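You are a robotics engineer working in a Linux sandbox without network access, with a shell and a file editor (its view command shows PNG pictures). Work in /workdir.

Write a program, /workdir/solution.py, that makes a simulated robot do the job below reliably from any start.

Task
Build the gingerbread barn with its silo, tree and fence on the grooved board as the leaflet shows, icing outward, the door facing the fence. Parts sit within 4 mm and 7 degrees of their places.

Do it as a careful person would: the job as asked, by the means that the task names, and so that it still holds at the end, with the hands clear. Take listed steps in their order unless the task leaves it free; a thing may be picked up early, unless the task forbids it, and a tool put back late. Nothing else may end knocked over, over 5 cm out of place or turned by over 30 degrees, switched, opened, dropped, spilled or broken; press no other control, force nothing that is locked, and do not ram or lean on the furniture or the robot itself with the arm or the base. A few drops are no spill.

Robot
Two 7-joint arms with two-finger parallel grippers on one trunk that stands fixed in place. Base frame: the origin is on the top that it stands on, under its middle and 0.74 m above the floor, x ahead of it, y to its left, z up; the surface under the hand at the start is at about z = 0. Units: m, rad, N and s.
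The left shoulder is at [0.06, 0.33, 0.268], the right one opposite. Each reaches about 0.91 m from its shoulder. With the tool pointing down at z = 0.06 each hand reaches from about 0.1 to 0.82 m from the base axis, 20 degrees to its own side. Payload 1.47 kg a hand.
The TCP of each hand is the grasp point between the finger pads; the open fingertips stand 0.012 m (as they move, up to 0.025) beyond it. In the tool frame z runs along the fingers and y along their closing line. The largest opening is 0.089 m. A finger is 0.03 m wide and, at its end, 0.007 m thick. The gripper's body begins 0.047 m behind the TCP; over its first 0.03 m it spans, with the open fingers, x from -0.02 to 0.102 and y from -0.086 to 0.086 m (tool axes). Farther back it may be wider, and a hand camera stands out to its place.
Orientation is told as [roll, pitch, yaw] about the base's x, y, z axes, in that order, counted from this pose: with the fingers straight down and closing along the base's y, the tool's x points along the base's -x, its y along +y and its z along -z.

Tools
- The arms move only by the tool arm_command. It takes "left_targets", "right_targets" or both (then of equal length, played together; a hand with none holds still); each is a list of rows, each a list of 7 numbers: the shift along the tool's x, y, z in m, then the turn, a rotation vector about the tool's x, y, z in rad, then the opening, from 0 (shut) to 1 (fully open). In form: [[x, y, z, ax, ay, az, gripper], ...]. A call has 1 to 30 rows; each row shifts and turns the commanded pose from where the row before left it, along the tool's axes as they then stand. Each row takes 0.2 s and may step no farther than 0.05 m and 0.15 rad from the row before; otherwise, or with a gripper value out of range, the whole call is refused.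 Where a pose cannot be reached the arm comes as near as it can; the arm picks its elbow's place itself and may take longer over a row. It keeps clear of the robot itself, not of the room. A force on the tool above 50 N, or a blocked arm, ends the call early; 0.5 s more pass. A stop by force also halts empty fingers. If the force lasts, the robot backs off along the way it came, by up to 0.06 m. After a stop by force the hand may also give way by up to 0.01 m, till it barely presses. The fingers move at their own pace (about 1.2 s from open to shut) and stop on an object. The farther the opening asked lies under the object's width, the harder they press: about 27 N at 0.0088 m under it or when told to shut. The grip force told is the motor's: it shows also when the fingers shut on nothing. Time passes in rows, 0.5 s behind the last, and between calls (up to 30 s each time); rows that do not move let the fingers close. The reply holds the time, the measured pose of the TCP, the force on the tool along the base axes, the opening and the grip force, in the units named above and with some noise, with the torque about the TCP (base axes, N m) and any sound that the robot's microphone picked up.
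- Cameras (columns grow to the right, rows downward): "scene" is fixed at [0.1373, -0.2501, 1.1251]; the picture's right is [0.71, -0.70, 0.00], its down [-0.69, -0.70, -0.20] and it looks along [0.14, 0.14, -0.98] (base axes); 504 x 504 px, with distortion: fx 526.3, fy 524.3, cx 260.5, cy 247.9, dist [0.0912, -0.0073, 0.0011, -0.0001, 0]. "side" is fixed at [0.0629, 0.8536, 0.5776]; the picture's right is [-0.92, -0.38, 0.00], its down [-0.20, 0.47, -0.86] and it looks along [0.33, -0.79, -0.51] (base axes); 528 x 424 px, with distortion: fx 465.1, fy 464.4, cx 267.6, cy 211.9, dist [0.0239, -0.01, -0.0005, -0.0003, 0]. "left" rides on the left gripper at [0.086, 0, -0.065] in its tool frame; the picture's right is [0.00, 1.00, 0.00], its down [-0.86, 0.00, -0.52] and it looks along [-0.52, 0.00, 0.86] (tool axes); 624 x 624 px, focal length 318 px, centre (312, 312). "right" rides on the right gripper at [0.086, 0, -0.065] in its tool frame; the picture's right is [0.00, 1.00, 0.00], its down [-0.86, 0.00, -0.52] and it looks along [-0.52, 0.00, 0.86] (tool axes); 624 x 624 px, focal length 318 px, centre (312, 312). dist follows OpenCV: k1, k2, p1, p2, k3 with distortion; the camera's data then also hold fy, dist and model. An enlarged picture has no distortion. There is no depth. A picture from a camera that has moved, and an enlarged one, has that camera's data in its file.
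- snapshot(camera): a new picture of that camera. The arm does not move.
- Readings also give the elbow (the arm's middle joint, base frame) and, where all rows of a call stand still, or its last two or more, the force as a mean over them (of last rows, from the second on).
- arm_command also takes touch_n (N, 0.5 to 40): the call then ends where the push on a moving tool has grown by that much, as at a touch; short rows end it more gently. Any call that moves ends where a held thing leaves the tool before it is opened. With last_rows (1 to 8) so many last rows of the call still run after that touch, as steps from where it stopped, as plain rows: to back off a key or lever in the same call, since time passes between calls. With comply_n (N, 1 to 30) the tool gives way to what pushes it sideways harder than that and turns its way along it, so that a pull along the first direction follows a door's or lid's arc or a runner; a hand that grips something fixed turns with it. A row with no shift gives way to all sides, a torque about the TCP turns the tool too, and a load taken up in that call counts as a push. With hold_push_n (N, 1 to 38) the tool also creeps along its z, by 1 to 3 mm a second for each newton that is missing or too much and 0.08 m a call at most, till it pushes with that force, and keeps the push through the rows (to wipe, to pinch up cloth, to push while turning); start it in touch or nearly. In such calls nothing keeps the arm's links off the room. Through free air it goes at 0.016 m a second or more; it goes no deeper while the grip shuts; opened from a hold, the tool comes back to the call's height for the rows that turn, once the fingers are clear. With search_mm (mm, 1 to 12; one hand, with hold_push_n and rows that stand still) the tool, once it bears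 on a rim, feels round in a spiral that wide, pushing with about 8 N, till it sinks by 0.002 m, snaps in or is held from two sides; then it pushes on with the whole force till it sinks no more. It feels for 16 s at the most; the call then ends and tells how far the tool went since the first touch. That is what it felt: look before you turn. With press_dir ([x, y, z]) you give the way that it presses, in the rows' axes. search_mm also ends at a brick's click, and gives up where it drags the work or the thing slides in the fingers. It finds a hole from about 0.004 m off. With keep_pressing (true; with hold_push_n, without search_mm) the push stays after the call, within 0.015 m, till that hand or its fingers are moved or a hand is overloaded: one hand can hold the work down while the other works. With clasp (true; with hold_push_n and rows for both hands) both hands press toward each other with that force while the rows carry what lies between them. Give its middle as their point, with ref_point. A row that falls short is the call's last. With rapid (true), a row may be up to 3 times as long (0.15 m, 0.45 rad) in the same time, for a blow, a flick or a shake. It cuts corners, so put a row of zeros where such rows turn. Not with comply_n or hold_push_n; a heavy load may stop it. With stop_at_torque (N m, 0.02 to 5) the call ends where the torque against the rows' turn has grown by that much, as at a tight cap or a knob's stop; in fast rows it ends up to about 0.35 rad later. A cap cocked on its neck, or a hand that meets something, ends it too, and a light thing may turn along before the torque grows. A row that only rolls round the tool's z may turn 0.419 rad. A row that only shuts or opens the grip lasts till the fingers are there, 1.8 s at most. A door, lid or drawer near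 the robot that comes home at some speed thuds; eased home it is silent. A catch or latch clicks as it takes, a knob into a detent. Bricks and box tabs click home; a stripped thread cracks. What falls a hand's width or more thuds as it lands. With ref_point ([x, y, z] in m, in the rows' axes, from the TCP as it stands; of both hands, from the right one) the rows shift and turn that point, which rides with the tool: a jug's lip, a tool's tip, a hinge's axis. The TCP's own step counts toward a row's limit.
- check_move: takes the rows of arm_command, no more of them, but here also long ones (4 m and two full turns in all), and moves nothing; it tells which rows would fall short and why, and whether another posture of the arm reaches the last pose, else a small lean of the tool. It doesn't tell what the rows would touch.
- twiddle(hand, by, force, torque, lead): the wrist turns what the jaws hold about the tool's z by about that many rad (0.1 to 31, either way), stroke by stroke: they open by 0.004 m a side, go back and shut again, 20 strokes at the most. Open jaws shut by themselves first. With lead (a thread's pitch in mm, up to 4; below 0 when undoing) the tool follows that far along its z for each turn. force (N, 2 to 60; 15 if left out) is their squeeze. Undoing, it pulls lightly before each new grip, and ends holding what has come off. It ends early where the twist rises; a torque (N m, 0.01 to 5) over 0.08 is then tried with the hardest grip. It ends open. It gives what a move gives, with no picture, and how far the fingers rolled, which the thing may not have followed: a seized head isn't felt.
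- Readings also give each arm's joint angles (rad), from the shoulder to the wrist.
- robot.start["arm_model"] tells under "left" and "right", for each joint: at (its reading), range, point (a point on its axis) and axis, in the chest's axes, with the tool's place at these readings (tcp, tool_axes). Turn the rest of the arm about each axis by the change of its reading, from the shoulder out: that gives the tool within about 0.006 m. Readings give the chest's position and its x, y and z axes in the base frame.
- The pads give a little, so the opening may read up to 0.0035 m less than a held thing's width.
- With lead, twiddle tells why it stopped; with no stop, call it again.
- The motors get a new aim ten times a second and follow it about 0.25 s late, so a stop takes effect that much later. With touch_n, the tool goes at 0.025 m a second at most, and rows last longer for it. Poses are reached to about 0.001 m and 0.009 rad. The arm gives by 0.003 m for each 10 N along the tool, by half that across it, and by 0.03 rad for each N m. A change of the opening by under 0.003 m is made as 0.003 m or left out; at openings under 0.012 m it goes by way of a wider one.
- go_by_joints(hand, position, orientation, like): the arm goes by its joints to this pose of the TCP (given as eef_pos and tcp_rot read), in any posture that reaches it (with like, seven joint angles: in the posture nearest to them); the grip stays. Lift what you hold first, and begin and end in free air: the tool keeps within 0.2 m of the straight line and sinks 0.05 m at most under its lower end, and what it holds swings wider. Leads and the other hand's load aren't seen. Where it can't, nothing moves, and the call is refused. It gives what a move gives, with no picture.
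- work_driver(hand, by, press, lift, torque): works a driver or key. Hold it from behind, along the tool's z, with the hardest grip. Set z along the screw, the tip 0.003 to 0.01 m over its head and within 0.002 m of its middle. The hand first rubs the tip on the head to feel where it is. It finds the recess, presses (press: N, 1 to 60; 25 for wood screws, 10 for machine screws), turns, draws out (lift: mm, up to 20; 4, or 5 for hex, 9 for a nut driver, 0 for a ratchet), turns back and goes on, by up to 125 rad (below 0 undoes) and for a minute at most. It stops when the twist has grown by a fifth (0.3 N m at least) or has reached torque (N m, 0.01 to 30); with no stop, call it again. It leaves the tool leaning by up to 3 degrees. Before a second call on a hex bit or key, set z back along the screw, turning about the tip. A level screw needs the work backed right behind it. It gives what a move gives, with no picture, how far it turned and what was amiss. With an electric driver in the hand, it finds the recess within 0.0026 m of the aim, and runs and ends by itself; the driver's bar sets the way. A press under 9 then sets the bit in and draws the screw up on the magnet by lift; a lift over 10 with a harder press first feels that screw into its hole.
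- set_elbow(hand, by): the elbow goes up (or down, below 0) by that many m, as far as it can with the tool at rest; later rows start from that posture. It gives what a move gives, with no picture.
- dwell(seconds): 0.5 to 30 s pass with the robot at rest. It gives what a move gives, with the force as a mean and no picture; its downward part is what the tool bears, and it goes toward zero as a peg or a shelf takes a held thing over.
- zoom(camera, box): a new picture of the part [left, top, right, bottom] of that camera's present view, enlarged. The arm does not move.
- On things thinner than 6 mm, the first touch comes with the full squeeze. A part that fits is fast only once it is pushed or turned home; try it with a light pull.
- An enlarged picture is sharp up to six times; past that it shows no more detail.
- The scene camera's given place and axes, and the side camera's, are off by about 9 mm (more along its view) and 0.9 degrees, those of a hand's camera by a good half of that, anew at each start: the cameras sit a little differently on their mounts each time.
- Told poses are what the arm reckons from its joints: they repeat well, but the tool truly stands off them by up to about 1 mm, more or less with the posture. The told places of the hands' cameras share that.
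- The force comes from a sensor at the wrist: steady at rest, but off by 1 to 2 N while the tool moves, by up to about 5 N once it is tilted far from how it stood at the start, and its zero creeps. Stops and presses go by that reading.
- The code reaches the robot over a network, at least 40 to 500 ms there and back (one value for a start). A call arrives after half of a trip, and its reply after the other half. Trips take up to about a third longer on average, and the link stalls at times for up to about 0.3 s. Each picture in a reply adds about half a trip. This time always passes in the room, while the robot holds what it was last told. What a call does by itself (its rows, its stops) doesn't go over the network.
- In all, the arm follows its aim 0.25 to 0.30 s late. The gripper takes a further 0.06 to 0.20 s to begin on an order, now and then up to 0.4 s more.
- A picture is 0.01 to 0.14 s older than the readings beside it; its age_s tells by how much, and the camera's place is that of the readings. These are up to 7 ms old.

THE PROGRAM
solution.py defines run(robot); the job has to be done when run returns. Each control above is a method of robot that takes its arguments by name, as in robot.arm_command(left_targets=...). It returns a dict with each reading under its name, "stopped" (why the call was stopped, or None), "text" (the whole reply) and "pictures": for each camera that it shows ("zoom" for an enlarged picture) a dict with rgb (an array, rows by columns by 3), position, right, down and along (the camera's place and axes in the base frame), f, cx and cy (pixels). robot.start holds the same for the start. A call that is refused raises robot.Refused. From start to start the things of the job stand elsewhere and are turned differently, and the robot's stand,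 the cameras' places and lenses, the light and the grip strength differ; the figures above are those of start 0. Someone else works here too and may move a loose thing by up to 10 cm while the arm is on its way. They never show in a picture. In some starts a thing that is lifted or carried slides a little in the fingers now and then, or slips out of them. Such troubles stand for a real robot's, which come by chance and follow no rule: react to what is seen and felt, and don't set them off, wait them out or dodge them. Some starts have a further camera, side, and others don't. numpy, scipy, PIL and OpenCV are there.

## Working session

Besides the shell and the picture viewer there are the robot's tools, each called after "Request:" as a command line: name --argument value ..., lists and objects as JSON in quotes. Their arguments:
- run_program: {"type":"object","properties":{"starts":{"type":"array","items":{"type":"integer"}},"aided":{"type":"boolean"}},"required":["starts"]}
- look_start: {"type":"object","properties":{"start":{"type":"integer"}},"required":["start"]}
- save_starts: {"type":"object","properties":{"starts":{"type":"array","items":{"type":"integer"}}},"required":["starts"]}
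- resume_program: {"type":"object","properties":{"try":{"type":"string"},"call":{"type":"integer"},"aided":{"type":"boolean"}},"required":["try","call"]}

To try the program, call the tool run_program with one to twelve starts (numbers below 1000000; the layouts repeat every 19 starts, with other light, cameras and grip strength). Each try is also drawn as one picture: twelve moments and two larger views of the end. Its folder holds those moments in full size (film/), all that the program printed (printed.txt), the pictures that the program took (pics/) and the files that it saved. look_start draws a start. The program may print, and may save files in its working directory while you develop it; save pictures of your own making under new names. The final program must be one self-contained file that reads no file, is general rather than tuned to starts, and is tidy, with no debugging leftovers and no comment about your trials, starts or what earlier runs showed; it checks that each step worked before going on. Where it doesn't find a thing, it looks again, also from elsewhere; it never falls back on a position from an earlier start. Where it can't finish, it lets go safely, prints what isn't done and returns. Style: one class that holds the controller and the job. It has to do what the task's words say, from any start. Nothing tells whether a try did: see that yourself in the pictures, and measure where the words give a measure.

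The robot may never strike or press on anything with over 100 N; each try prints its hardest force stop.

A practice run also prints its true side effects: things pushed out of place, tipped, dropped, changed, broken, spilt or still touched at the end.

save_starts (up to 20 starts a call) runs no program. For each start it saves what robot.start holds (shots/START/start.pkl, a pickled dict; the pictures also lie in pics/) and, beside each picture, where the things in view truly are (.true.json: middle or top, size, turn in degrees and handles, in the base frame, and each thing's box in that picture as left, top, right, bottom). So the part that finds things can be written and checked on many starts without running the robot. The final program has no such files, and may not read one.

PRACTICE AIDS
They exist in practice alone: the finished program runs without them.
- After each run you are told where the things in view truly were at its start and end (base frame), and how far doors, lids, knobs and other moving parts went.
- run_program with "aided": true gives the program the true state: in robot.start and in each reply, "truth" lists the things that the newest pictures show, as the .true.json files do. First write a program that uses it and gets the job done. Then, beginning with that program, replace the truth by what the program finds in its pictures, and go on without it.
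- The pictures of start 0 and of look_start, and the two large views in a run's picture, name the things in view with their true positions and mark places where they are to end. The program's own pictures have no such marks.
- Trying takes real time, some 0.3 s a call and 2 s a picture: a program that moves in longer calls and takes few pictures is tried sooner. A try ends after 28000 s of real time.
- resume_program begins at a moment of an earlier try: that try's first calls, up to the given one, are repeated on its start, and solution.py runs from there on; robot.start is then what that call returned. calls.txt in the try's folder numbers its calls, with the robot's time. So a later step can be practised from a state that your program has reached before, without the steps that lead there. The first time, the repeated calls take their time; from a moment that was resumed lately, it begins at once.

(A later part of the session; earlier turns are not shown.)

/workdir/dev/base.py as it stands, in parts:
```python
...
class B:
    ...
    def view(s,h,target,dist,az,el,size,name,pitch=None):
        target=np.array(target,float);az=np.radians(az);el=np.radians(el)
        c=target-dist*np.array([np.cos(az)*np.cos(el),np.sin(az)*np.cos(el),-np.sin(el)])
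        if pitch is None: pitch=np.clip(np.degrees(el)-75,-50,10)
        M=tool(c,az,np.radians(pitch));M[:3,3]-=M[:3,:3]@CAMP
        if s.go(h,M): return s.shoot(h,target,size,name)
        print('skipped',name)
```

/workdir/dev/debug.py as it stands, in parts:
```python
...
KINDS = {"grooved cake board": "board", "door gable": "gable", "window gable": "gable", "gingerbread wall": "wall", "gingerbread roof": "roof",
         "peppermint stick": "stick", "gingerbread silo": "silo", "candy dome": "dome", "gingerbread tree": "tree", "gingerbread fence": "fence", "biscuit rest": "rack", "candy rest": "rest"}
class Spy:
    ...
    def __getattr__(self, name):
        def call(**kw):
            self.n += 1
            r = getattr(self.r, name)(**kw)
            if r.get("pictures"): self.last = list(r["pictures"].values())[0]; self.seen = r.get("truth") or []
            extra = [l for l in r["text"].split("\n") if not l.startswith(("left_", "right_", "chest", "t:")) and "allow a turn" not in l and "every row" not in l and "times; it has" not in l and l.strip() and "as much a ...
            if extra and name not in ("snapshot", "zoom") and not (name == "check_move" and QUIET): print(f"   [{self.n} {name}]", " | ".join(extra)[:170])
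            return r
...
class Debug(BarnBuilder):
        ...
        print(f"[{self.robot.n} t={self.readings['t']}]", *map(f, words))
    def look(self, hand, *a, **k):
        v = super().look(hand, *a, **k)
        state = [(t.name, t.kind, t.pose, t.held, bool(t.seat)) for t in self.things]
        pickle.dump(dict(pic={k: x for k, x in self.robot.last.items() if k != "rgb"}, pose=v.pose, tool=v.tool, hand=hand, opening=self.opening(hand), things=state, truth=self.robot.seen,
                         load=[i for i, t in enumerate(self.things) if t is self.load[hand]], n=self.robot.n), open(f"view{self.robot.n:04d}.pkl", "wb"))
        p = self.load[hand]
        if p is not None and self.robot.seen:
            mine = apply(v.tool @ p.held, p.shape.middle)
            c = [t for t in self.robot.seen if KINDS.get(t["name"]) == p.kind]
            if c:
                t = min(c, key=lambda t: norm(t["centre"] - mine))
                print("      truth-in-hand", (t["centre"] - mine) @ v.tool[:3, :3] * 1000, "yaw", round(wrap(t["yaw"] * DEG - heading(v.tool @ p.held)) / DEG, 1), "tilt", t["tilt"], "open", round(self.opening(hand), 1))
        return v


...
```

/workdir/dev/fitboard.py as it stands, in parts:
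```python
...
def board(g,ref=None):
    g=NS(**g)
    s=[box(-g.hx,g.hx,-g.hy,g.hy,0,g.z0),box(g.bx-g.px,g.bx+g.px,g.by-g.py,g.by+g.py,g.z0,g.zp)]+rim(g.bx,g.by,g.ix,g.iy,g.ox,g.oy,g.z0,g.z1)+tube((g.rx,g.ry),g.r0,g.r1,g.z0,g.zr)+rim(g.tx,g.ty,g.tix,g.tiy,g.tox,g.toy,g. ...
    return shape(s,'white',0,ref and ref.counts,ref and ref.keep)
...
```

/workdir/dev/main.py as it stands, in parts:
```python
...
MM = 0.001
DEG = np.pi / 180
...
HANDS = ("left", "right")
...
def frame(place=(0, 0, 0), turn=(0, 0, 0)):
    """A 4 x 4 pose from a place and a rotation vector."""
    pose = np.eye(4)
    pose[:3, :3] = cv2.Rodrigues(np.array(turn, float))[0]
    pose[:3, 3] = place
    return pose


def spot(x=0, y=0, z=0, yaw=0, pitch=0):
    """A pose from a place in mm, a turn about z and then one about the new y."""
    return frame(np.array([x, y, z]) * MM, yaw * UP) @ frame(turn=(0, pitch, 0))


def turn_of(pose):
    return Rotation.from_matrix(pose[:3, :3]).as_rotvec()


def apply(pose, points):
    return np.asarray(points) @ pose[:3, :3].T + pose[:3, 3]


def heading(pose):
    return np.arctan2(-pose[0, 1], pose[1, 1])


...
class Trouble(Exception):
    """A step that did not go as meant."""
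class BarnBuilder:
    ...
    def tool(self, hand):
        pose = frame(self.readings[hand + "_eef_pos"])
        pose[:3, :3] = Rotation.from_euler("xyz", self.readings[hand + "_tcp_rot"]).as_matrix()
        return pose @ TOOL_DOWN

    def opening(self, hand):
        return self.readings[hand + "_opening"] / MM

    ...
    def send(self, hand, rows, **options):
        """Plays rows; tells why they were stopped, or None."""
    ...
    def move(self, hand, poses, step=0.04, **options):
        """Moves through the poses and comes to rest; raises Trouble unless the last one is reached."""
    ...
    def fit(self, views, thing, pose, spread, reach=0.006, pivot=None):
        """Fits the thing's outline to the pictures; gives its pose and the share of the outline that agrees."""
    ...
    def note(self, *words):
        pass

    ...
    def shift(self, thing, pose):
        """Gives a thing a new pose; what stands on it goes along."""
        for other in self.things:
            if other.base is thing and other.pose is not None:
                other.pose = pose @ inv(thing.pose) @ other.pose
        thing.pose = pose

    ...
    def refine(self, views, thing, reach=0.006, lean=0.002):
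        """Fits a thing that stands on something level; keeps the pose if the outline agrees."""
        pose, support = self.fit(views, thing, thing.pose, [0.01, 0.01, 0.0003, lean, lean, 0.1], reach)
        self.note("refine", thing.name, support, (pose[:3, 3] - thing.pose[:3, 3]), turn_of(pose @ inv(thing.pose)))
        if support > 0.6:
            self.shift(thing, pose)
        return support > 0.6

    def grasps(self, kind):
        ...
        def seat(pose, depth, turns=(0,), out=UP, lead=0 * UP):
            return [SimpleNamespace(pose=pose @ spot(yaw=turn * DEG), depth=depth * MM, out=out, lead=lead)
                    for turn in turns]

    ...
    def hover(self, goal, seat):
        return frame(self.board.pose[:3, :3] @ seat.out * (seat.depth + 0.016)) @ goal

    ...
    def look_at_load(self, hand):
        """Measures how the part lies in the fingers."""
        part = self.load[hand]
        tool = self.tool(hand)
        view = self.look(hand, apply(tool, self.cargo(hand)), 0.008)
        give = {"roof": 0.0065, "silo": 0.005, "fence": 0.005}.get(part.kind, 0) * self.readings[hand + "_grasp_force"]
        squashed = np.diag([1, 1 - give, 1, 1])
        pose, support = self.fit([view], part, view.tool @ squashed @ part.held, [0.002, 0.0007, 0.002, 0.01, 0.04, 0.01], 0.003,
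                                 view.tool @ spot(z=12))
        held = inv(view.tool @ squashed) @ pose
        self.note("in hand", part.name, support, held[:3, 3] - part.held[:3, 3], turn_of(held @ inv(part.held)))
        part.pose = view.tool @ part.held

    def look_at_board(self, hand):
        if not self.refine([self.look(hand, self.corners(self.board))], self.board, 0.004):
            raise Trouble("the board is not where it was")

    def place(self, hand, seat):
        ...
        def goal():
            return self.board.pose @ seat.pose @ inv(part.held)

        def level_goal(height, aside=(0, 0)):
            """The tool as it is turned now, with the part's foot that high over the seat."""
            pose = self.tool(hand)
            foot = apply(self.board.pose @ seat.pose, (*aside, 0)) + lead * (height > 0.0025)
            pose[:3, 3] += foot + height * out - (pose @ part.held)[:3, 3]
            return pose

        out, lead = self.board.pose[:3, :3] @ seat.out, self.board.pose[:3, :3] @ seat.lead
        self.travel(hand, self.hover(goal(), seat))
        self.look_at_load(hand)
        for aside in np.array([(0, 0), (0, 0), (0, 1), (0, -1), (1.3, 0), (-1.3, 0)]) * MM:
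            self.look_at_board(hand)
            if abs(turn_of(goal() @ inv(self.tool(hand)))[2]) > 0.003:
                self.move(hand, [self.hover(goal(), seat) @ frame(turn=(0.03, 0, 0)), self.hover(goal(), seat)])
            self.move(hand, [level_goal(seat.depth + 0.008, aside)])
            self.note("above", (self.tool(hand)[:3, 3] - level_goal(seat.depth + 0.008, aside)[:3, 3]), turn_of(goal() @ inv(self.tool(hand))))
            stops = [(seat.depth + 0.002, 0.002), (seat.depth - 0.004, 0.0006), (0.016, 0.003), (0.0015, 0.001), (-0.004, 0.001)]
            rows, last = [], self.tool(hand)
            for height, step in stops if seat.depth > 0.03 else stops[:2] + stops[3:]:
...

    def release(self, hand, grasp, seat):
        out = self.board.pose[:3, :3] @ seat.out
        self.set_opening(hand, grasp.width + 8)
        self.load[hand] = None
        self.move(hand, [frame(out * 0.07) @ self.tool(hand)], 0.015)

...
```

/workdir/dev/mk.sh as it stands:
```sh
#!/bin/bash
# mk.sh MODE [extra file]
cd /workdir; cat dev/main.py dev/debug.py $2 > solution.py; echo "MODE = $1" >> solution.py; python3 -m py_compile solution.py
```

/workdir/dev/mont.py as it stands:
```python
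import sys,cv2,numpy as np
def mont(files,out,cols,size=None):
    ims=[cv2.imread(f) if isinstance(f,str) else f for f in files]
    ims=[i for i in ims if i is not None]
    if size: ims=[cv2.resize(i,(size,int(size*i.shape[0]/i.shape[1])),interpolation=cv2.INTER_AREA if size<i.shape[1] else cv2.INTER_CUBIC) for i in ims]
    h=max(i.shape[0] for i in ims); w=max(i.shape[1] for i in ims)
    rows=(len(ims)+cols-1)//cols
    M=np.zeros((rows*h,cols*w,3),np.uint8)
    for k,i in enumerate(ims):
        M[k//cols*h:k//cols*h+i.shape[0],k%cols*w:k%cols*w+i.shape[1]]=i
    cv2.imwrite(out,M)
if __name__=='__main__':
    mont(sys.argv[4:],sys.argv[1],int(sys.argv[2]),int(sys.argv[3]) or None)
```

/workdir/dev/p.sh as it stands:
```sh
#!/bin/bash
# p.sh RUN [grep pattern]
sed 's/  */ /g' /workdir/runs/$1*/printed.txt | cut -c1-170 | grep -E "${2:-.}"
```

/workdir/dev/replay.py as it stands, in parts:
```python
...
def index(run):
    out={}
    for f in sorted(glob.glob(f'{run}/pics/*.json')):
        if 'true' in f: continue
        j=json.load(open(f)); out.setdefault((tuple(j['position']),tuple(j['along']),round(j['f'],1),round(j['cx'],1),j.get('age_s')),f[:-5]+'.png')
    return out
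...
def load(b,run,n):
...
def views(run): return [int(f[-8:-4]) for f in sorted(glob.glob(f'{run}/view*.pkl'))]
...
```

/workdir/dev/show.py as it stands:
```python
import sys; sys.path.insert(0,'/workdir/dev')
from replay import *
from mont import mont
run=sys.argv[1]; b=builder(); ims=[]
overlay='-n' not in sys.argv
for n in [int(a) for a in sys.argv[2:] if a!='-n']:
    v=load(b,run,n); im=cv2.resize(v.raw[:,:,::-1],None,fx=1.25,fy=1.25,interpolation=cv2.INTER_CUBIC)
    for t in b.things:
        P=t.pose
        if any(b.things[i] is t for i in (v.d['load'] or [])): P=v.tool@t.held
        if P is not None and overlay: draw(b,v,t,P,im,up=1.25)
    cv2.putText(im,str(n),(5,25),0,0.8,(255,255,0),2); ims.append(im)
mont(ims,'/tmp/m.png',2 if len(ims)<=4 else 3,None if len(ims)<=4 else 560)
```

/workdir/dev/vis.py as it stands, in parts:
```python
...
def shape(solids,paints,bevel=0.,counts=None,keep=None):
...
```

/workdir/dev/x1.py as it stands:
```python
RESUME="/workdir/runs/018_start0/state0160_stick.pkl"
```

Request:
resume_program --try "018_start0" --call 160 --aided true

```text
start 0: the program ran to its end; ended at 359 s after 37 calls; force stops 0; side effects: gb silo is still touched; picture: runs/020_start0/film.png
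truly, at the start (base frame, m): grooved cake board middle [0.315, 0.054, 0.01], turned -83.0 degrees; door gable middle [0.377, 0.279, 0.055], turned -94.0 degrees; window gable middle [0.317, -0.193, 0.055], turned -96.0 degrees; gingerbread wall middle [0.325, 0.282, 0.034], turned -94.0 degrees; gingerbread roof middle [0.103, 0.193, 0.012], turned -34.0 degrees; gingerbread wall middle [0.265, -0.187, 0.034], turned -96.0 degrees; gingerbread roof middle [0.378, -0.464, 0.012], turned -71.0 degrees; peppermint stick middle [0.353, 0.419, 0.02], turned 170.0 degrees; gingerbread silo middle [0.439, -0.202, 0.043], turned -44.0 degrees; candy dome middle [0.434, -0.113, 0.015], turned -171.0 degrees; gingerbread tree middle [0.214, -0.181, 0.044], turned -96.0 degrees; gingerbread fence middle [0.274, 0.286, 0.025], turned -94.0 degrees; gingerbread leaflet middle [0.614, 0.113, 0.133], turned -96.0 degrees; biscuit rest middle [0.265, -0.187, 0.009], turned -96.0 degrees; biscuit rest middle [0.325, 0.282, 0.009], turned -94.0 degrees; mixing bowl middle [0.585, -0.45, 0.058], turned -90.0 degrees
truly, at the end (base frame, m): grooved cake board middle [0.315, 0.054, 0.01], turned -83.0 degrees; door gable middle [0.287, 0.088, 0.057], turned -82.0 degrees; window gable middle [0.38, 0.1, 0.057], turned 97.0 degrees; gingerbread wall middle [0.327, 0.135, 0.036], turned -173.0 degrees; gingerbread roof middle [0.338, 0.059, 0.092], turned 97.0 degrees; gingerbread wall middle [0.339, 0.053, 0.036], turned 7.0 degrees; gingerbread roof middle [0.328, 0.13, 0.092], turned 97.0 degrees; peppermint stick middle [0.335, 0.095, 0.113], turned 97.0 degrees; gingerbread silo middle [0.369, -0.014, 0.081], turned -18.0 degrees; candy dome middle [0.434, -0.113, 0.015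], turned -171.0 degrees; gingerbread tree middle [0.214, -0.181, 0.044], turned -96.0 degrees; gingerbread fence middle [0.274, 0.286, 0.025], turned -94.0 degrees; biscuit rest middle [0.265, -0.187, 0.009], turned -96.0 degrees; gingerbread leaflet middle [0.614, 0.113, 0.133], turned -96.0 degrees; biscuit rest middle [0.325, 0.282, 0.009], turned -94.0 degrees; candy rest middle [0.353, 0.419, 0.01], turned -100.0 degrees
[4 t=301.3] plan stick left 0 3.083 [11.07  0.75]
[6 t=307.2] refine stick 0.9403 [-0.2  -1.57  0.07] [0.05 0.01 7.51]
[12 t=314.5] gripped stick 11 9.9 [0.3, 0.1, -0.1]
      truth-in-hand [ 0.9   0.47 -0.43] yaw -13.6 tilt 90 open 11.0
[15 t=321.0] in hand stick 0.68 [-0.51  0.43 -0.08] [-0.82 -5.45 -2.72]
      truth-in-hand [ 0.9   0.47 -0.43] yaw -13.6 tilt 90 open 11.0
[16 t=321.0] refine board 0.8487 [0.35 0.43 1.26] [-3.18  4.21 -1.53]
[18 t=324.0] above [ 0.2  -0.02  0.09] [-1.74  5.44  3.37]
[19 t=328.2] lowered stick True 0.001895 [0.3, -0.1, 0.2] [0.0, 0.07, 0.0] [-0.37 -0.11  1.89]
[23 t=332.2] refine board 0.7979 [-0.05 -0.11  0.28] [ 0.3  -0.18  0.19]
[23 t=332.2] inspect stick 0.9688 [-0.06  0.02  0.03] [ 2.28 -0.22  0.67]
[25 t=338.8] plan silo right 0 0.01461 [56.26 14.39]
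[27 t=344.9] refine silo 0.7463 [ 0.42 -0.03 -0.36] [ -0.51   0.87 -89.73]
[33 t=353.2] gripped silo 36.1 6.4 [0.6, -0.2, 1.3]
      truth-in-hand [-0.64 -0.17 -0.31] yaw 4.6 tilt 0 open 36.1
[36 t=358.8] in hand silo 0.8161 [-0.91 -0.39  0.66] [0.82 8.15 0.03]
      truth-in-hand [-0.64 -0.17 -0.31] yaw 4.6 tilt 0 open 36.1
[37 t=358.8] refine board 0.5503 [ 1.16  1.39 -0.13] [ 0.8  -1.04  0.32]
Traceback (most recent call last):
  File "solution.py", line 855, in run
    (cls or MODE)(spy).build()
    ~~~~~~~~~~~~~~~~~~~~~~~~^^
  File "solution.py", line 774, in build
    self.install(part)
    ~~~~~~~~~~~~^^^^^^
  File "solution.py", line 877, in _install
    inner(self, part)
    ~~~~~^^^^^^^^^^^^
  File "solution.py", line 764, in install
    self.place(option.hand, option.seat)
    ~~~~~~~~~~^^^^^^^^^^^^^^^^^^^^^^^^^^
  File "solution.py", line 725, in place
    self.look_at_board(hand)
    ~~~~~~~~~~~~~~~~~~^^^^^^
  File "solution.py", line 705, in look_at_board
    raise Trouble("the board is not where it was")
<run_path>.Trouble: the board is not where it was
cpu 1.319696951
```

```bash
cd /workdir && python3 dev/show.py runs/020_start0 6 16 23 27 36 37
```

```text
(no output)
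```

View /tmp/m.png

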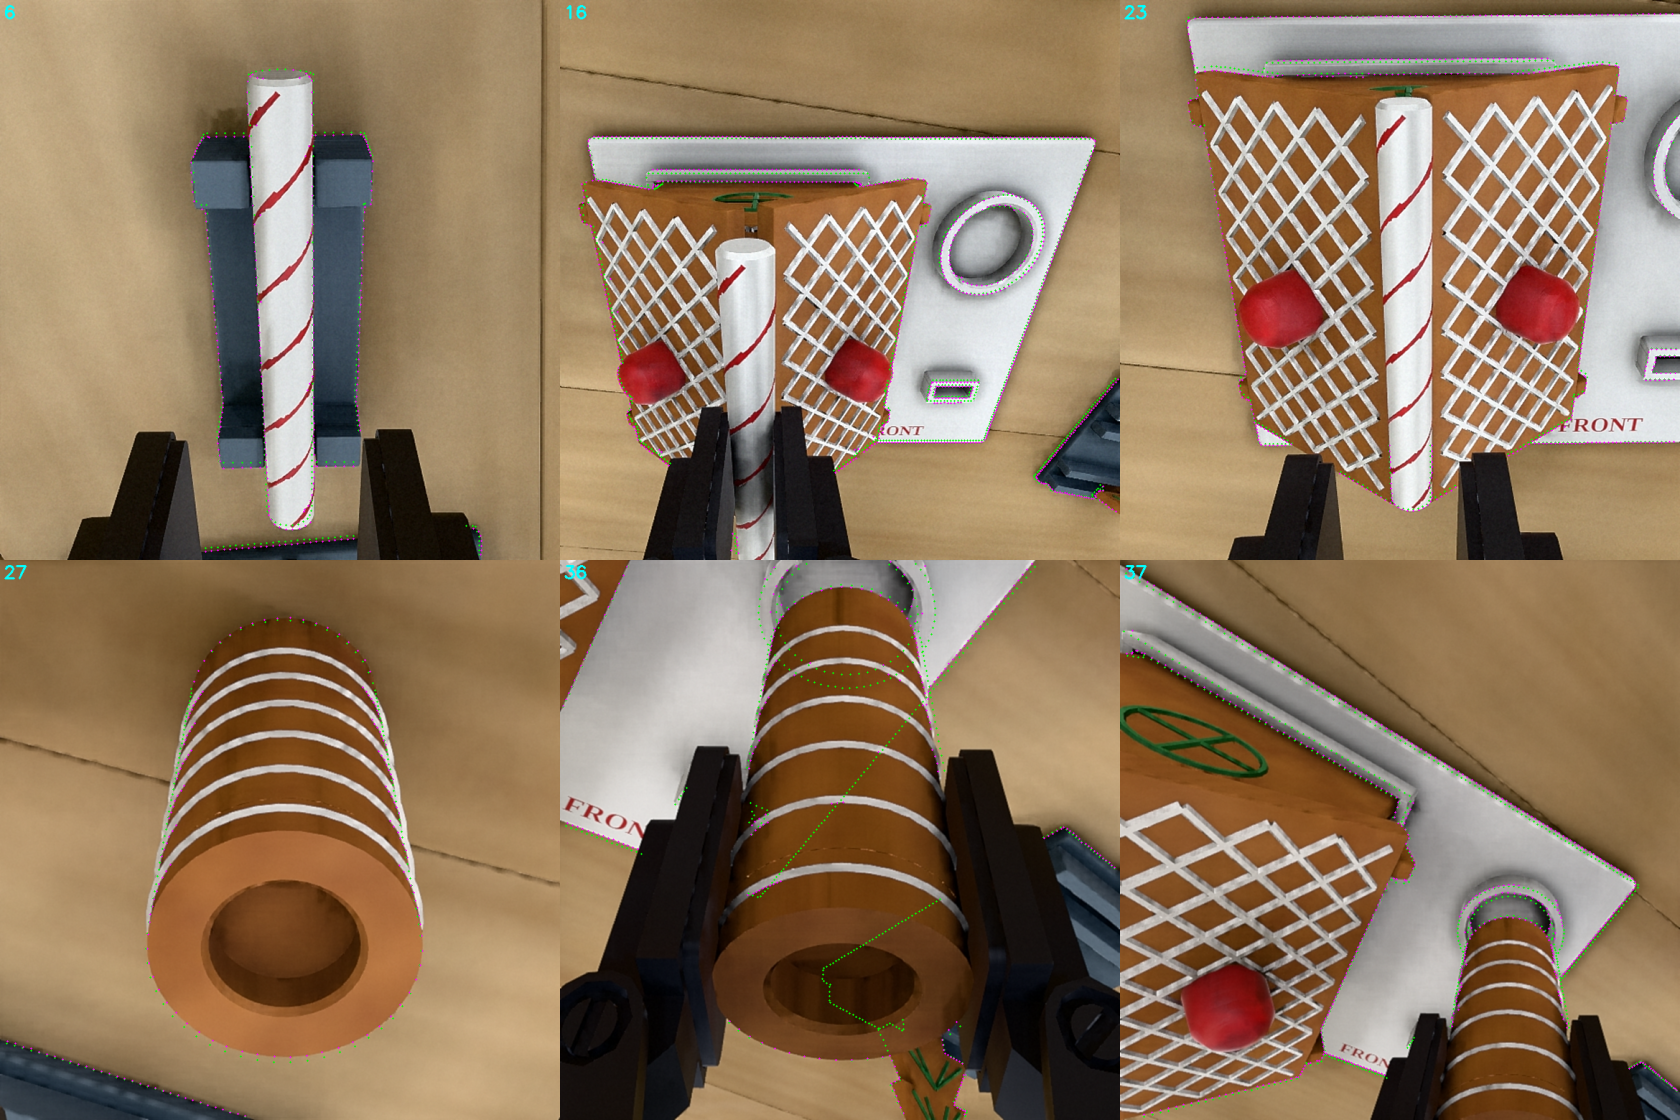

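```bash
cd /workdir && python3 - <<'E'
s=open('dev/main.py').read()
s=s.replace('''        if support > 0.6:
            self.shift(thing, pose)
        return support > 0.6
''','''        found = support > (0.4 if thing is self.board else 0.6)
        if found:
            self.shift(thing, pose)
        return found
''')
s=s.replace('''        part.pose = view.tool @ part.held
''','''        if support > 0.6:
            part.held = held
        part.pose = view.tool @ part.held
''')
open('dev/main.py','w').write(s)
E
dev/mk.sh Resumed dev/x1.py
```

```text
(no output)
```

Request:
resume_program --try "018_start0" --call 160 --aided true

```text
start 0: the program ran to its end; ended at 535 s after 140 calls; force stops 0; side effects: none; picture: runs/021_start0/film.png
truly, at the start (base frame, m): grooved cake board middle [0.315, 0.054, 0.01], turned -83.0 degrees; door gable middle [0.377, 0.279, 0.055], turned -94.0 degrees; window gable middle [0.317, -0.193, 0.055], turned -96.0 degrees; gingerbread wall middle [0.325, 0.282, 0.034], turned -94.0 degrees; gingerbread roof middle [0.103, 0.193, 0.012], turned -34.0 degrees; gingerbread wall middle [0.265, -0.187, 0.034], turned -96.0 degrees; gingerbread roof middle [0.378, -0.464, 0.012], turned -71.0 degrees; peppermint stick middle [0.353, 0.419, 0.02], turned 170.0 degrees; gingerbread silo middle [0.439, -0.202, 0.043], turned -44.0 degrees; candy dome middle [0.434, -0.113, 0.015], turned -171.0 degrees; gingerbread tree middle [0.214, -0.181, 0.044], turned -96.0 degrees; gingerbread fence middle [0.274, 0.286, 0.025], turned -94.0 degrees; gingerbread leaflet middle [0.614, 0.113, 0.133], turned -96.0 degrees; biscuit rest middle [0.265, -0.187, 0.009], turned -96.0 degrees; biscuit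 rest middle [0.325, 0.282, 0.009], turned -94.0 degrees; mixing bowl middle [0.585, -0.45, 0.058], turned -90.0 degrees
truly, at the end (base frame, m): grooved cake board middle [0.315, 0.054, 0.01], turned -83.0 degrees; door gable middle [0.287, 0.088, 0.057], turned -82.0 degrees; window gable middle [0.38, 0.1, 0.057], turned 97.0 degrees; gingerbread wall middle [0.327, 0.135, 0.036], turned -173.0 degrees; gingerbread roof middle [0.338, 0.059, 0.092], turned 97.0 degrees; gingerbread wall middle [0.339, 0.053, 0.036], turned 7.0 degrees; gingerbread roof middle [0.328, 0.129, 0.092], turned 97.0 degrees; peppermint stick middle [0.335, 0.095, 0.113], turned -83.0 degrees; gingerbread silo middle [0.369, -0.013, 0.051], turned -27.0 degrees; candy dome middle [0.37, -0.014, 0.102], turned -141.0 degrees; gingerbread tree middle [0.285, -0.027, 0.046], turned -82.0 degrees; gingerbread fence middle [0.238, 0.082, 0.027], turned 97.0 degrees
  -0.17] [ 0.8  -8.01  4.32]
[94 t=462.7] lowered fence True -0.0002693 [-0.1, -0.2, -0.1] [0.05, -0.02, 0.0] [ 0.5  -0.32 -0.27]
[98 t=467.0] refine board 0.5145 [ 0.14 -0.01 -0.03] [-0.17 -0.4   0.33]
[98 t=467.0] inspect fence 0.9412 [-0.2   0.09  0.07] [ 0.58 -3.16 -2.65]
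[99 t=467.0] plan tree left 0 2.554 [29.73  3.86]
[101 t=473.4] refine tree 0.981 [-0.11 -0.11  0.06] [-0.08  0.5  -4.6 ]
[107 t=481.9] gripped tree 6.8 8.2 [-0.1, -0.4, 0.2]
      truth-in-hand [0.35 0.95 1.06] yaw -0.3 tilt 0 open 6.8
[110 t=487.2] in hand tree 0.9556 [ 0.77  0.34 -0.75] [ 2.52 17.17  3.57]
      truth-in-hand [0.23 0.51 1.81] yaw -0.1 tilt 0 open 6.8
[111 t=487.2] refine board 0.5933 [ 0.57 -0.71 -0.17] [1.37 1.56 1.24]
[113 t=490.1] above [0.05 0.57 0.28] [ 3.1   4.22 -3.75]
[114 t=493.1] lowered tree True 0.01048 [0.2, -0.2, 0.2] [0.07, 0.01, 0.0] [-0.43 -0.22 10.48]
      truth-in-hand [-0.11  0.02  0.92] yaw 0.5 tilt 1 open 6.8
[116 t=494.2] refine board 0.6235 [-0.03 -0.29  0.03] [-0.28  1.31  0.21]
[117 t=495.6] above [ 0.38  0.34 -0.32] [-1.46 -0.1  -1.6 ]
[118 t=498.2] lowered tree True 0.01088 [0.3, 0.2, 0.2] [0.03, 0.01, -0.01] [-0.3  -0.24 10.88]
      truth-in-hand [-0.3   0.8   1.52] yaw 0.5 tilt 1 open 6.8
[120 t=499.4] refine board 0.6237 [ 0.16 -0.02 -0.08] [0.11 1.08 0.61]
[121 t=500.8] above [ 0.17  0.25 -0.46] [-1.34  0.98 -0.99]
[122 t=503.2] lowered tree True 0.01143 [0.1, -0.2, -0.1] [0.07, 0.03, 0.0] [ 0.59 -0.51 11.44]
      truth-in-hand [-0.59 -0.05  1.13] yaw 0.5 tilt 1 open 6.8
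[124 t=504.4] refine board 0.6164 [-0.06  0.05  0.02] [ 0.22  0.98 -0.34]
[125 t=505.8] above [0.23 0.25 0.11] [-1.12  1.96 -1.33]
[126 t=509.0] lowered tree True 0.01091 [0.3, 0.1, 0.3] [0.05, 0.01, 0.0] [-1.14 -0.36 10.91]
      truth-in-hand [-0.45  0.37  1.22] yaw 0.5 tilt 1 open 6.8
[128 t=510.2] refine board 0.6461 [-0.13  0.23  0.07] [-0.22  1.03  0.46]
[129 t=511.6] above [ 0.55  0.19 -0.01] [-1.34  2.99 -0.87]
[130 t=514.0] lowered tree True 0.01189 [-0.2, -0.2, -0.2] [0.08, -0.03, 0.0] [-0.35 -1.78 11.89]
      truth-in-hand [-0.05 -0.28  1.12] yaw 0.5 tilt 1 open 6.8
[132 t=515.2] refine board 0.5951 [ 0.02 -0.13  0.03] [-0.28  1.27 -0.13]
[133 t=516.6] above [ 0.57 -0.06  0.3 ] [-1.62  4.26 -1.  ]
[134 t=522.4] lowered tree True 0.0001992 [0.0, -0.5, 0.2] [0.08, 0.0, -0.01] [-0.07  1.14  0.2 ]
[138 t=526.5] refine board 0.6257 [0.07 0.23 0.09] [-0.21  0.27  0.05]
[138 t=526.5] inspect tree 0.9778 [-1.05 -0.32  0.05] [ 1.85 -8.44  4.32]
cpu 3.739076934
```

```bash
cd /workdir; dev/p.sh 021 "plan|gripped|lowered|inspect|in hand|truth|board" | head -70
```

```text
[4 t=301.3] plan stick left 0 3.083 [11.07 0.75]
[12 t=314.6] gripped stick 11 10.5 [0.2, 0.0, -0.1]
 truth-in-hand [ 1.49 0.64 -0.3 ] yaw -33.9 tilt 90 open 11.0
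[15 t=321.2] in hand stick 0.7692 [-0.48 0.35 -0.06] [-0.71 -3.82 -2.4 ]
 truth-in-hand [ 0.98 0.15 -0.24] yaw -34.0 tilt 90 open 11.0
[16 t=321.2] refine board 0.8269 [0.46 0.42 1.27] [-3.64 4.04 -1.57]
[19 t=328.5] lowered stick True 0.001482 [0.2, 0.4, 0.9] [-0.02, 0.08, -0.01] [-0.17 -0.6 1.48]
[23 t=332.5] refine board 0.795 [-0.21 -0.31 0.16] [ 0.73 -0.58 0.24]
[23 t=332.5] inspect stick 0.9688 [-0.07 -0.33 -0.03] [-2.59 -0.27 -0.42]
[25 t=339.1] plan silo right 0 0.01458 [56.26 14.39]
[33 t=353.4] gripped silo 36.5 7 [0.8, -1.0, 0.8]
 truth-in-hand [-0.52 -0.23 -0.51] yaw -4.6 tilt 0 open 36.5
[36 t=359.0] in hand silo 0.8256 [-0.9 -0.2 0.66] [-4.08 6.89 -0.01]
 truth-in-hand [ 0.66 0.15 -1.17] yaw -4.6 tilt 0 open 36.5
[37 t=359.0] refine board 0.5572 [ 1.08 1.66 -0.06] [ 0.39 -1.63 0.39]
[39 t=364.5] lowered silo True 0.008987 [0.2, -0.6, -0.1] [0.05, 0.07, 0.0] [ 0.02 -0.38 8.99]
 truth-in-hand [ 1.17 0.29 -0.47] yaw -4.6 tilt 1 open 36.5
[41 t=365.7] refine board 0.5362 [ 0.1 -0.04 0.16] [-0.06 0.38 0.02]
[43 t=370.7] lowered silo True 0.009245 [0.9, -0.7, 0.5] [0.06, 0.18, -0.01] [ 0.91 -0.84 9.25]
 truth-in-hand [ 0.66 -0.35 -0.97] yaw -4.6 tilt 1 open 36.5
[45 t=371.9] refine board 0.5428 [-0.09 0.25 0.04] [ 0.14 -1.23 0.14]
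[47 t=377.1] lowered silo True 0.009549 [0.6, -0.6, -0.2] [0.04, 0.13, -0.01] [0.91 0.8 9.55]
 truth-in-hand [ 1.07 0.08 -0.37] yaw -4.6 tilt 2 open 36.5
[49 t=378.3] refine board 0.5418 [ 0.08 -0.17 0.03] [ 0.34 -0.74 -0.32]
[52 t=387.2] lowered silo True -0.00129 [0.6, -0.9, 0.6] [0.09, 0.11, -0.01] [-0.79 -0.47 -1.29]
[56 t=391.3] refine board 0.6103 [-0.18 -0.01 -0.11] [ 0.78 -0.15 1.01]
[56 t=391.3] inspect silo 0.5794 [-1.17 -0.09 -0.62] [ 6.23 9.07 -2.03]
[57 t=391.3] plan dome right 0 2.263 [10.22 4.86]
[65 t=404.3] gripped dome 39.9 11.3 [0.5, -0.5, 0.9]
 truth-in-hand [-0.25 -0.09 0.09] yaw 1.6 tilt 1 open 39.9
[68 t=409.3] in hand dome 0.5821 [ 0.13 -0.18 -0.32] [ 0.45 -7.24 -0.03]
 truth-in-hand [-0.26 -0.09 0.09] yaw 1.6 tilt 1 open 39.9
[69 t=409.3] refine board 0.7321 [-0.22 -2.48 -0.41] [ 3.06 -0.85 -1.35]
[71 t=416.1] lowered dome True -0.0008687 [0.6, -0.3, 1.0] [0.08, 0.06, -0.01] [ 0.65 0.8 -0.87]
[75 t=420.6] refine board 0.1833 [-0.37 0.84 0. ] [ 0.01 0.01 -0.87]
[75 t=420.6] inspect dome 0.9412 [-1.09 -0.59 0.51] [-2.57 -5.34 -0.45]
[77 t=427.5] plan fence left 0 3.532 [8.03 6.65]
[86 t=443.8] gripped fence 65.7 5.2 [0.2, 0.4, 1.2]
 truth-in-hand [-0.3 -0.08 0.99] yaw 0.4 tilt 0 open 65.7
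[90 t=454.0] in hand fence 1 [-0.24 0.09 0.26] [ 0.47 -4.33 -1.18]
 truth-in-hand [ 0.83 -0.05 0.54] yaw 0.4 tilt 0 open 65.7
[91 t=454.0] refine board 0.7287 [-1.24 0.65 0.56] [-1.3 0.6 -0.44]
[94 t=462.7] lowered fence True -0.0002693 [-0.1, -0.2, -0.1] [0.05, -0.02, 0.0] [ 0.5 -0.32 -0.27]
[98 t=467.0] refine board 0.5145 [ 0.14 -0.01 -0.03] [-0.17 -0.4 0.33]
[98 t=467.0] inspect fence 0.9412 [-0.2 0.09 0.07] [ 0.58 -3.16 -2.65]
[99 t=467.0] plan tree left 0 2.554 [29.73 3.86]
[107 t=481.9] gripped tree 6.8 8.2 [-0.1, -0.4, 0.2]
 truth-in-hand [0.35 0.95 1.06] yaw -0.3 tilt 0 open 6.8
[110 t=487.2] in hand tree 0.9556 [ 0.77 0.34 -0.75] [ 2.52 17.17 3.57]
 truth-in-hand [0.23 0.51 1.81] yaw -0.1 tilt 0 open 6.8
[111 t=487.2] refine board 0.5933 [ 0.57 -0.71 -0.17] [1.37 1.56 1.24]
[114 t=493.1] lowered tree True 0.01048 [0.2, -0.2, 0.2] [0.07, 0.01, 0.0] [-0.43 -0.22 10.48]
 truth-in-hand [-0.11 0.02 0.92] yaw 0.5 tilt 1 open 6.8
[116 t=494.2] refine board 0.6235 [-0.03 -0.29 0.03] [-0.28 1.31 0.21]
[118 t=498.2] lowered tree True 0.01088 [0.3, 0.2, 0.2] [0.03, 0.01, -0.01] [-0.3 -0.24 10.88]
 truth-in-hand [-0.3 0.8 1.52] yaw 0.5 tilt 1 open 6.8
[120 t=499.4] refine board 0.6237 [ 0.16 -0.02 -0.08] [0.11 1.08 0.61]
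[122 t=503.2] lowered tree True 0.01143 [0.1, -0.2, -0.1] [0.07, 0.03, 0.0] [ 0.59 -0.51 11.44]
 truth-in-hand [-0.59 -0.05 1.13] yaw 0.5 tilt 1 open 6.8
[124 t=504.4] refine board 0.6164 [-0.06 0.05 0.02] [ 0.22 0.98 -0.34]
[126 t=509.0] lowered tree True 0.01091 [0.3, 0.1, 0.3] [0.05, 0.01, 0.0] [-1.14 -0.36 10.91]
 truth-in-hand [-0.45 0.37 1.22] yaw 0.5 tilt 1 open 6.8
[128 t=510.2] refine board 0.6461 [-0.13 0.23 0.07] [-0.22 1.03 0.46]
[130 t=514.0] lowered tree True 0.01189 [-0.2, -0.2, -0.2] [0.08, -0.03, 0.0] [-0.35 -1.78 11.89]
 truth-in-hand [-0.05 -0.28 1.12] yaw 0.5 tilt 1 open 6.8
[132 t=515.2] refine board 0.5951 [ 0.02 -0.13 0.03] [-0.28 1.27 -0.13]
[134 t=522.4] lowered tree True 0.0001992 [0.0, -0.5, 0.2] [0.08, 0.0, -0.01] [-0.07 1.14 0.2 ]
[138 t=526.5] refine board 0.6257 [0.07 0.23 0.09] [-0.21 0.27 0.05]
[138 t=526.5] inspect tree 0.9778 [-1.05 -0.32 0.05] [ 1.85 -8.44 4.32]
```

View /workdir/runs/021_start0/film.png

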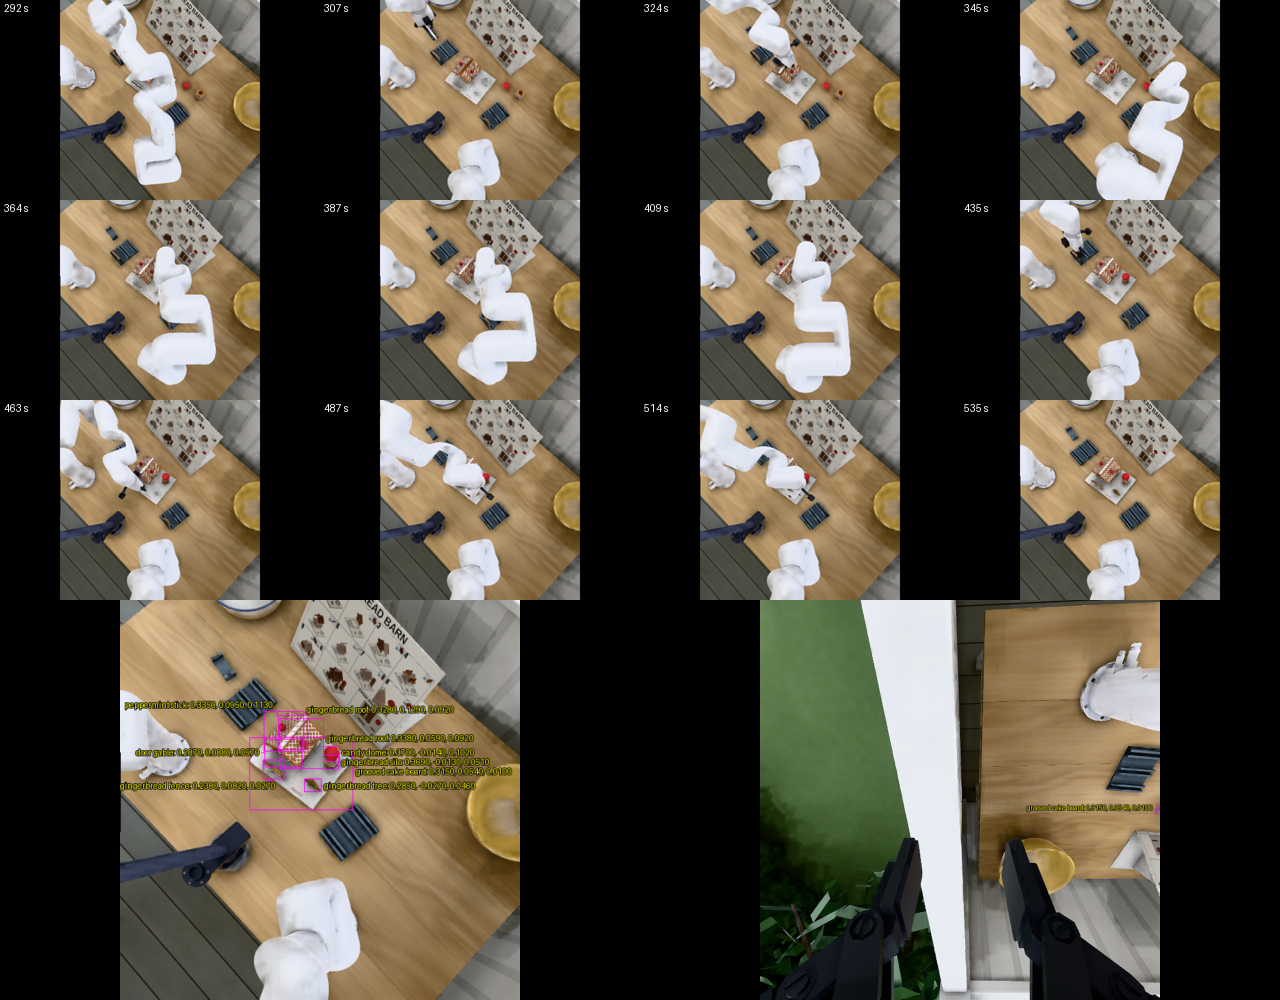

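```bash
cd /workdir
python3 - <<'E'
s=open('dev/main.py').read()
a=s.index('        self.look_at_load(hand)\n        for aside in'); b=s.index('    def release(')
s=s[:a]+'''        grid = [(i + j / 2, j * 0.87) for i in range(-3, 4) for j in range(-3, 4)]
        grid = np.array(sorted(grid, key=lambda p: np.hypot(p[0], 1.2 * p[1]))[:19]) * 1.1 * MM
        for tried, aside in enumerate(grid):
            if tried % 3 == 0:
                self.look_at_load(hand)
                self.look_at_board(hand)
                if abs(turn_of(goal() @ inv(self.tool(hand)))[2]) > 0.003:
                    self.move(hand, [self.hover(goal(), seat) @ frame(turn=(0.03, 0, 0)), self.hover(goal(), seat)])
            self.move(hand, [level_goal(seat.depth + 0.005, aside)])
            stops = [(seat.depth + 0.002, 0.002), (seat.depth - 0.004, 0.0006), (0.016, 0.003), (0.0015, 0.001), (-0.004, 0.001)]
            rows, last = [], self.tool(hand)
            for height, step in stops if seat.depth > 0.03 else stops[:2] + stops[3:]:
                rows += self.rows(hand, [level_goal(height, aside)], step, start=last)
                last = level_goal(height, aside)
            stopped = self.send(hand, rows, touch_n=2)
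            height = (self.tool(hand)[:3, 3] - level_goal(0)[:3, 3]) @ out
            self.note("lowered", part.name, tried, bool(stopped), height * 1000, aside,
                      (self.tool(hand)[:3, 3] - level_goal(0)[:3, 3]) @ (self.board.pose @ seat.pose)[:3, :3])
            if height < 0.0035:
                part.pose, part.base, part.seat = self.board.pose @ seat.pose, self.board, seat
                return
            self.move(hand, [frame(out * (seat.depth + 0.012 - height)) @ self.tool(hand)])
        raise Trouble(f"the {part.name} does not go in")

'''+s[b:]
s=s.replace('''        pose, support = self.fit(views, thing, thing.pose, [0.01, 0.01, 0.0003, lean, lean, 0.1], reach)
''','''        level = spot(*thing.pose[:2, 3] / MM, self.table[views[0].hand] / MM, heading(thing.pose))
        start, lean = (level, 1e-4) if thing is self.board else (thing.pose, lean)
        pose, support = self.fit(views, thing, start, [0.01, 0.01, 0.0003, lean, lean, 0.1], reach)
''')
open('dev/main.py','w').write(s)
s=open('dev/debug.py').read()
s=s.replace('''    inner(self, part)
Debug.install''','''    for attempt in range(3):
        try:
            return inner(self, part)
        except Trouble as e:
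            print("TROUBLE", e, {h: (self.opening(h), self.readings[h + "_grasp_force"]) for h in HANDS})
            truth = {}
            for cam in ("scene", "left", "right"):
                for t in self.robot.snapshot(camera=cam).get("truth", []): truth[(t["name"], tuple(t["centre"]))] = t
            moved = False
            for t in truth.values():
                mine = [u for u in self.things if u.kind == KINDS.get(t["name"]) and u.pose is not None]
                if not mine: continue
                u = min(mine, key=lambda u: norm(apply(u.pose, u.shape.middle) - t["centre"]))
                d = t["centre"] - apply(u.pose, u.shape.middle)
                if norm(d) > 0.005:
                    print("  MOVED", t["name"], d * 1000, t["centre"], "yaw", t["yaw"], "was", round(heading(u.pose) / DEG), "tilt", t["tilt"])
                    if not u.seat:
                        moved = True
                        u.pose = spot(t["centre"][0] / MM, t["centre"][1] / MM, u.pose[2, 3] / MM, (t["yaw"] + (90 if u.kind == "rest" else 0)) * DEG)
            if any(self.load.values()) or not moved: raise
Debug.install''')
s=s.replace('''    def look(self, hand, *a, **k):''','''    def send(self, hand, rows, **o):
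        before = self.readings[hand + "_grasp_force"], self.opening(hand)
        r = super().send(hand, rows, **o)
        now = self.readings[hand + "_grasp_force"], self.opening(hand)
        if self.load[hand] is not None and rows[-1][6] == getattr(self, "_g", None) and (abs(now[0] - before[0]) > 1.5 or abs(now[1] - before[1]) > 0.9): print(f"[{self.robot.n}] GRIP CHANGED", before, now)
        self._g = rows[-1][6]
        return r
    def look(self, hand, *a, **k):''')
s=s.replace('''and "as much as was asked" not in l]''','''and "as much as was asked" not in l]''')
open('dev/debug.py','w').write(s)
E
dev/mk.sh Aided
```

```text
(no output)
```

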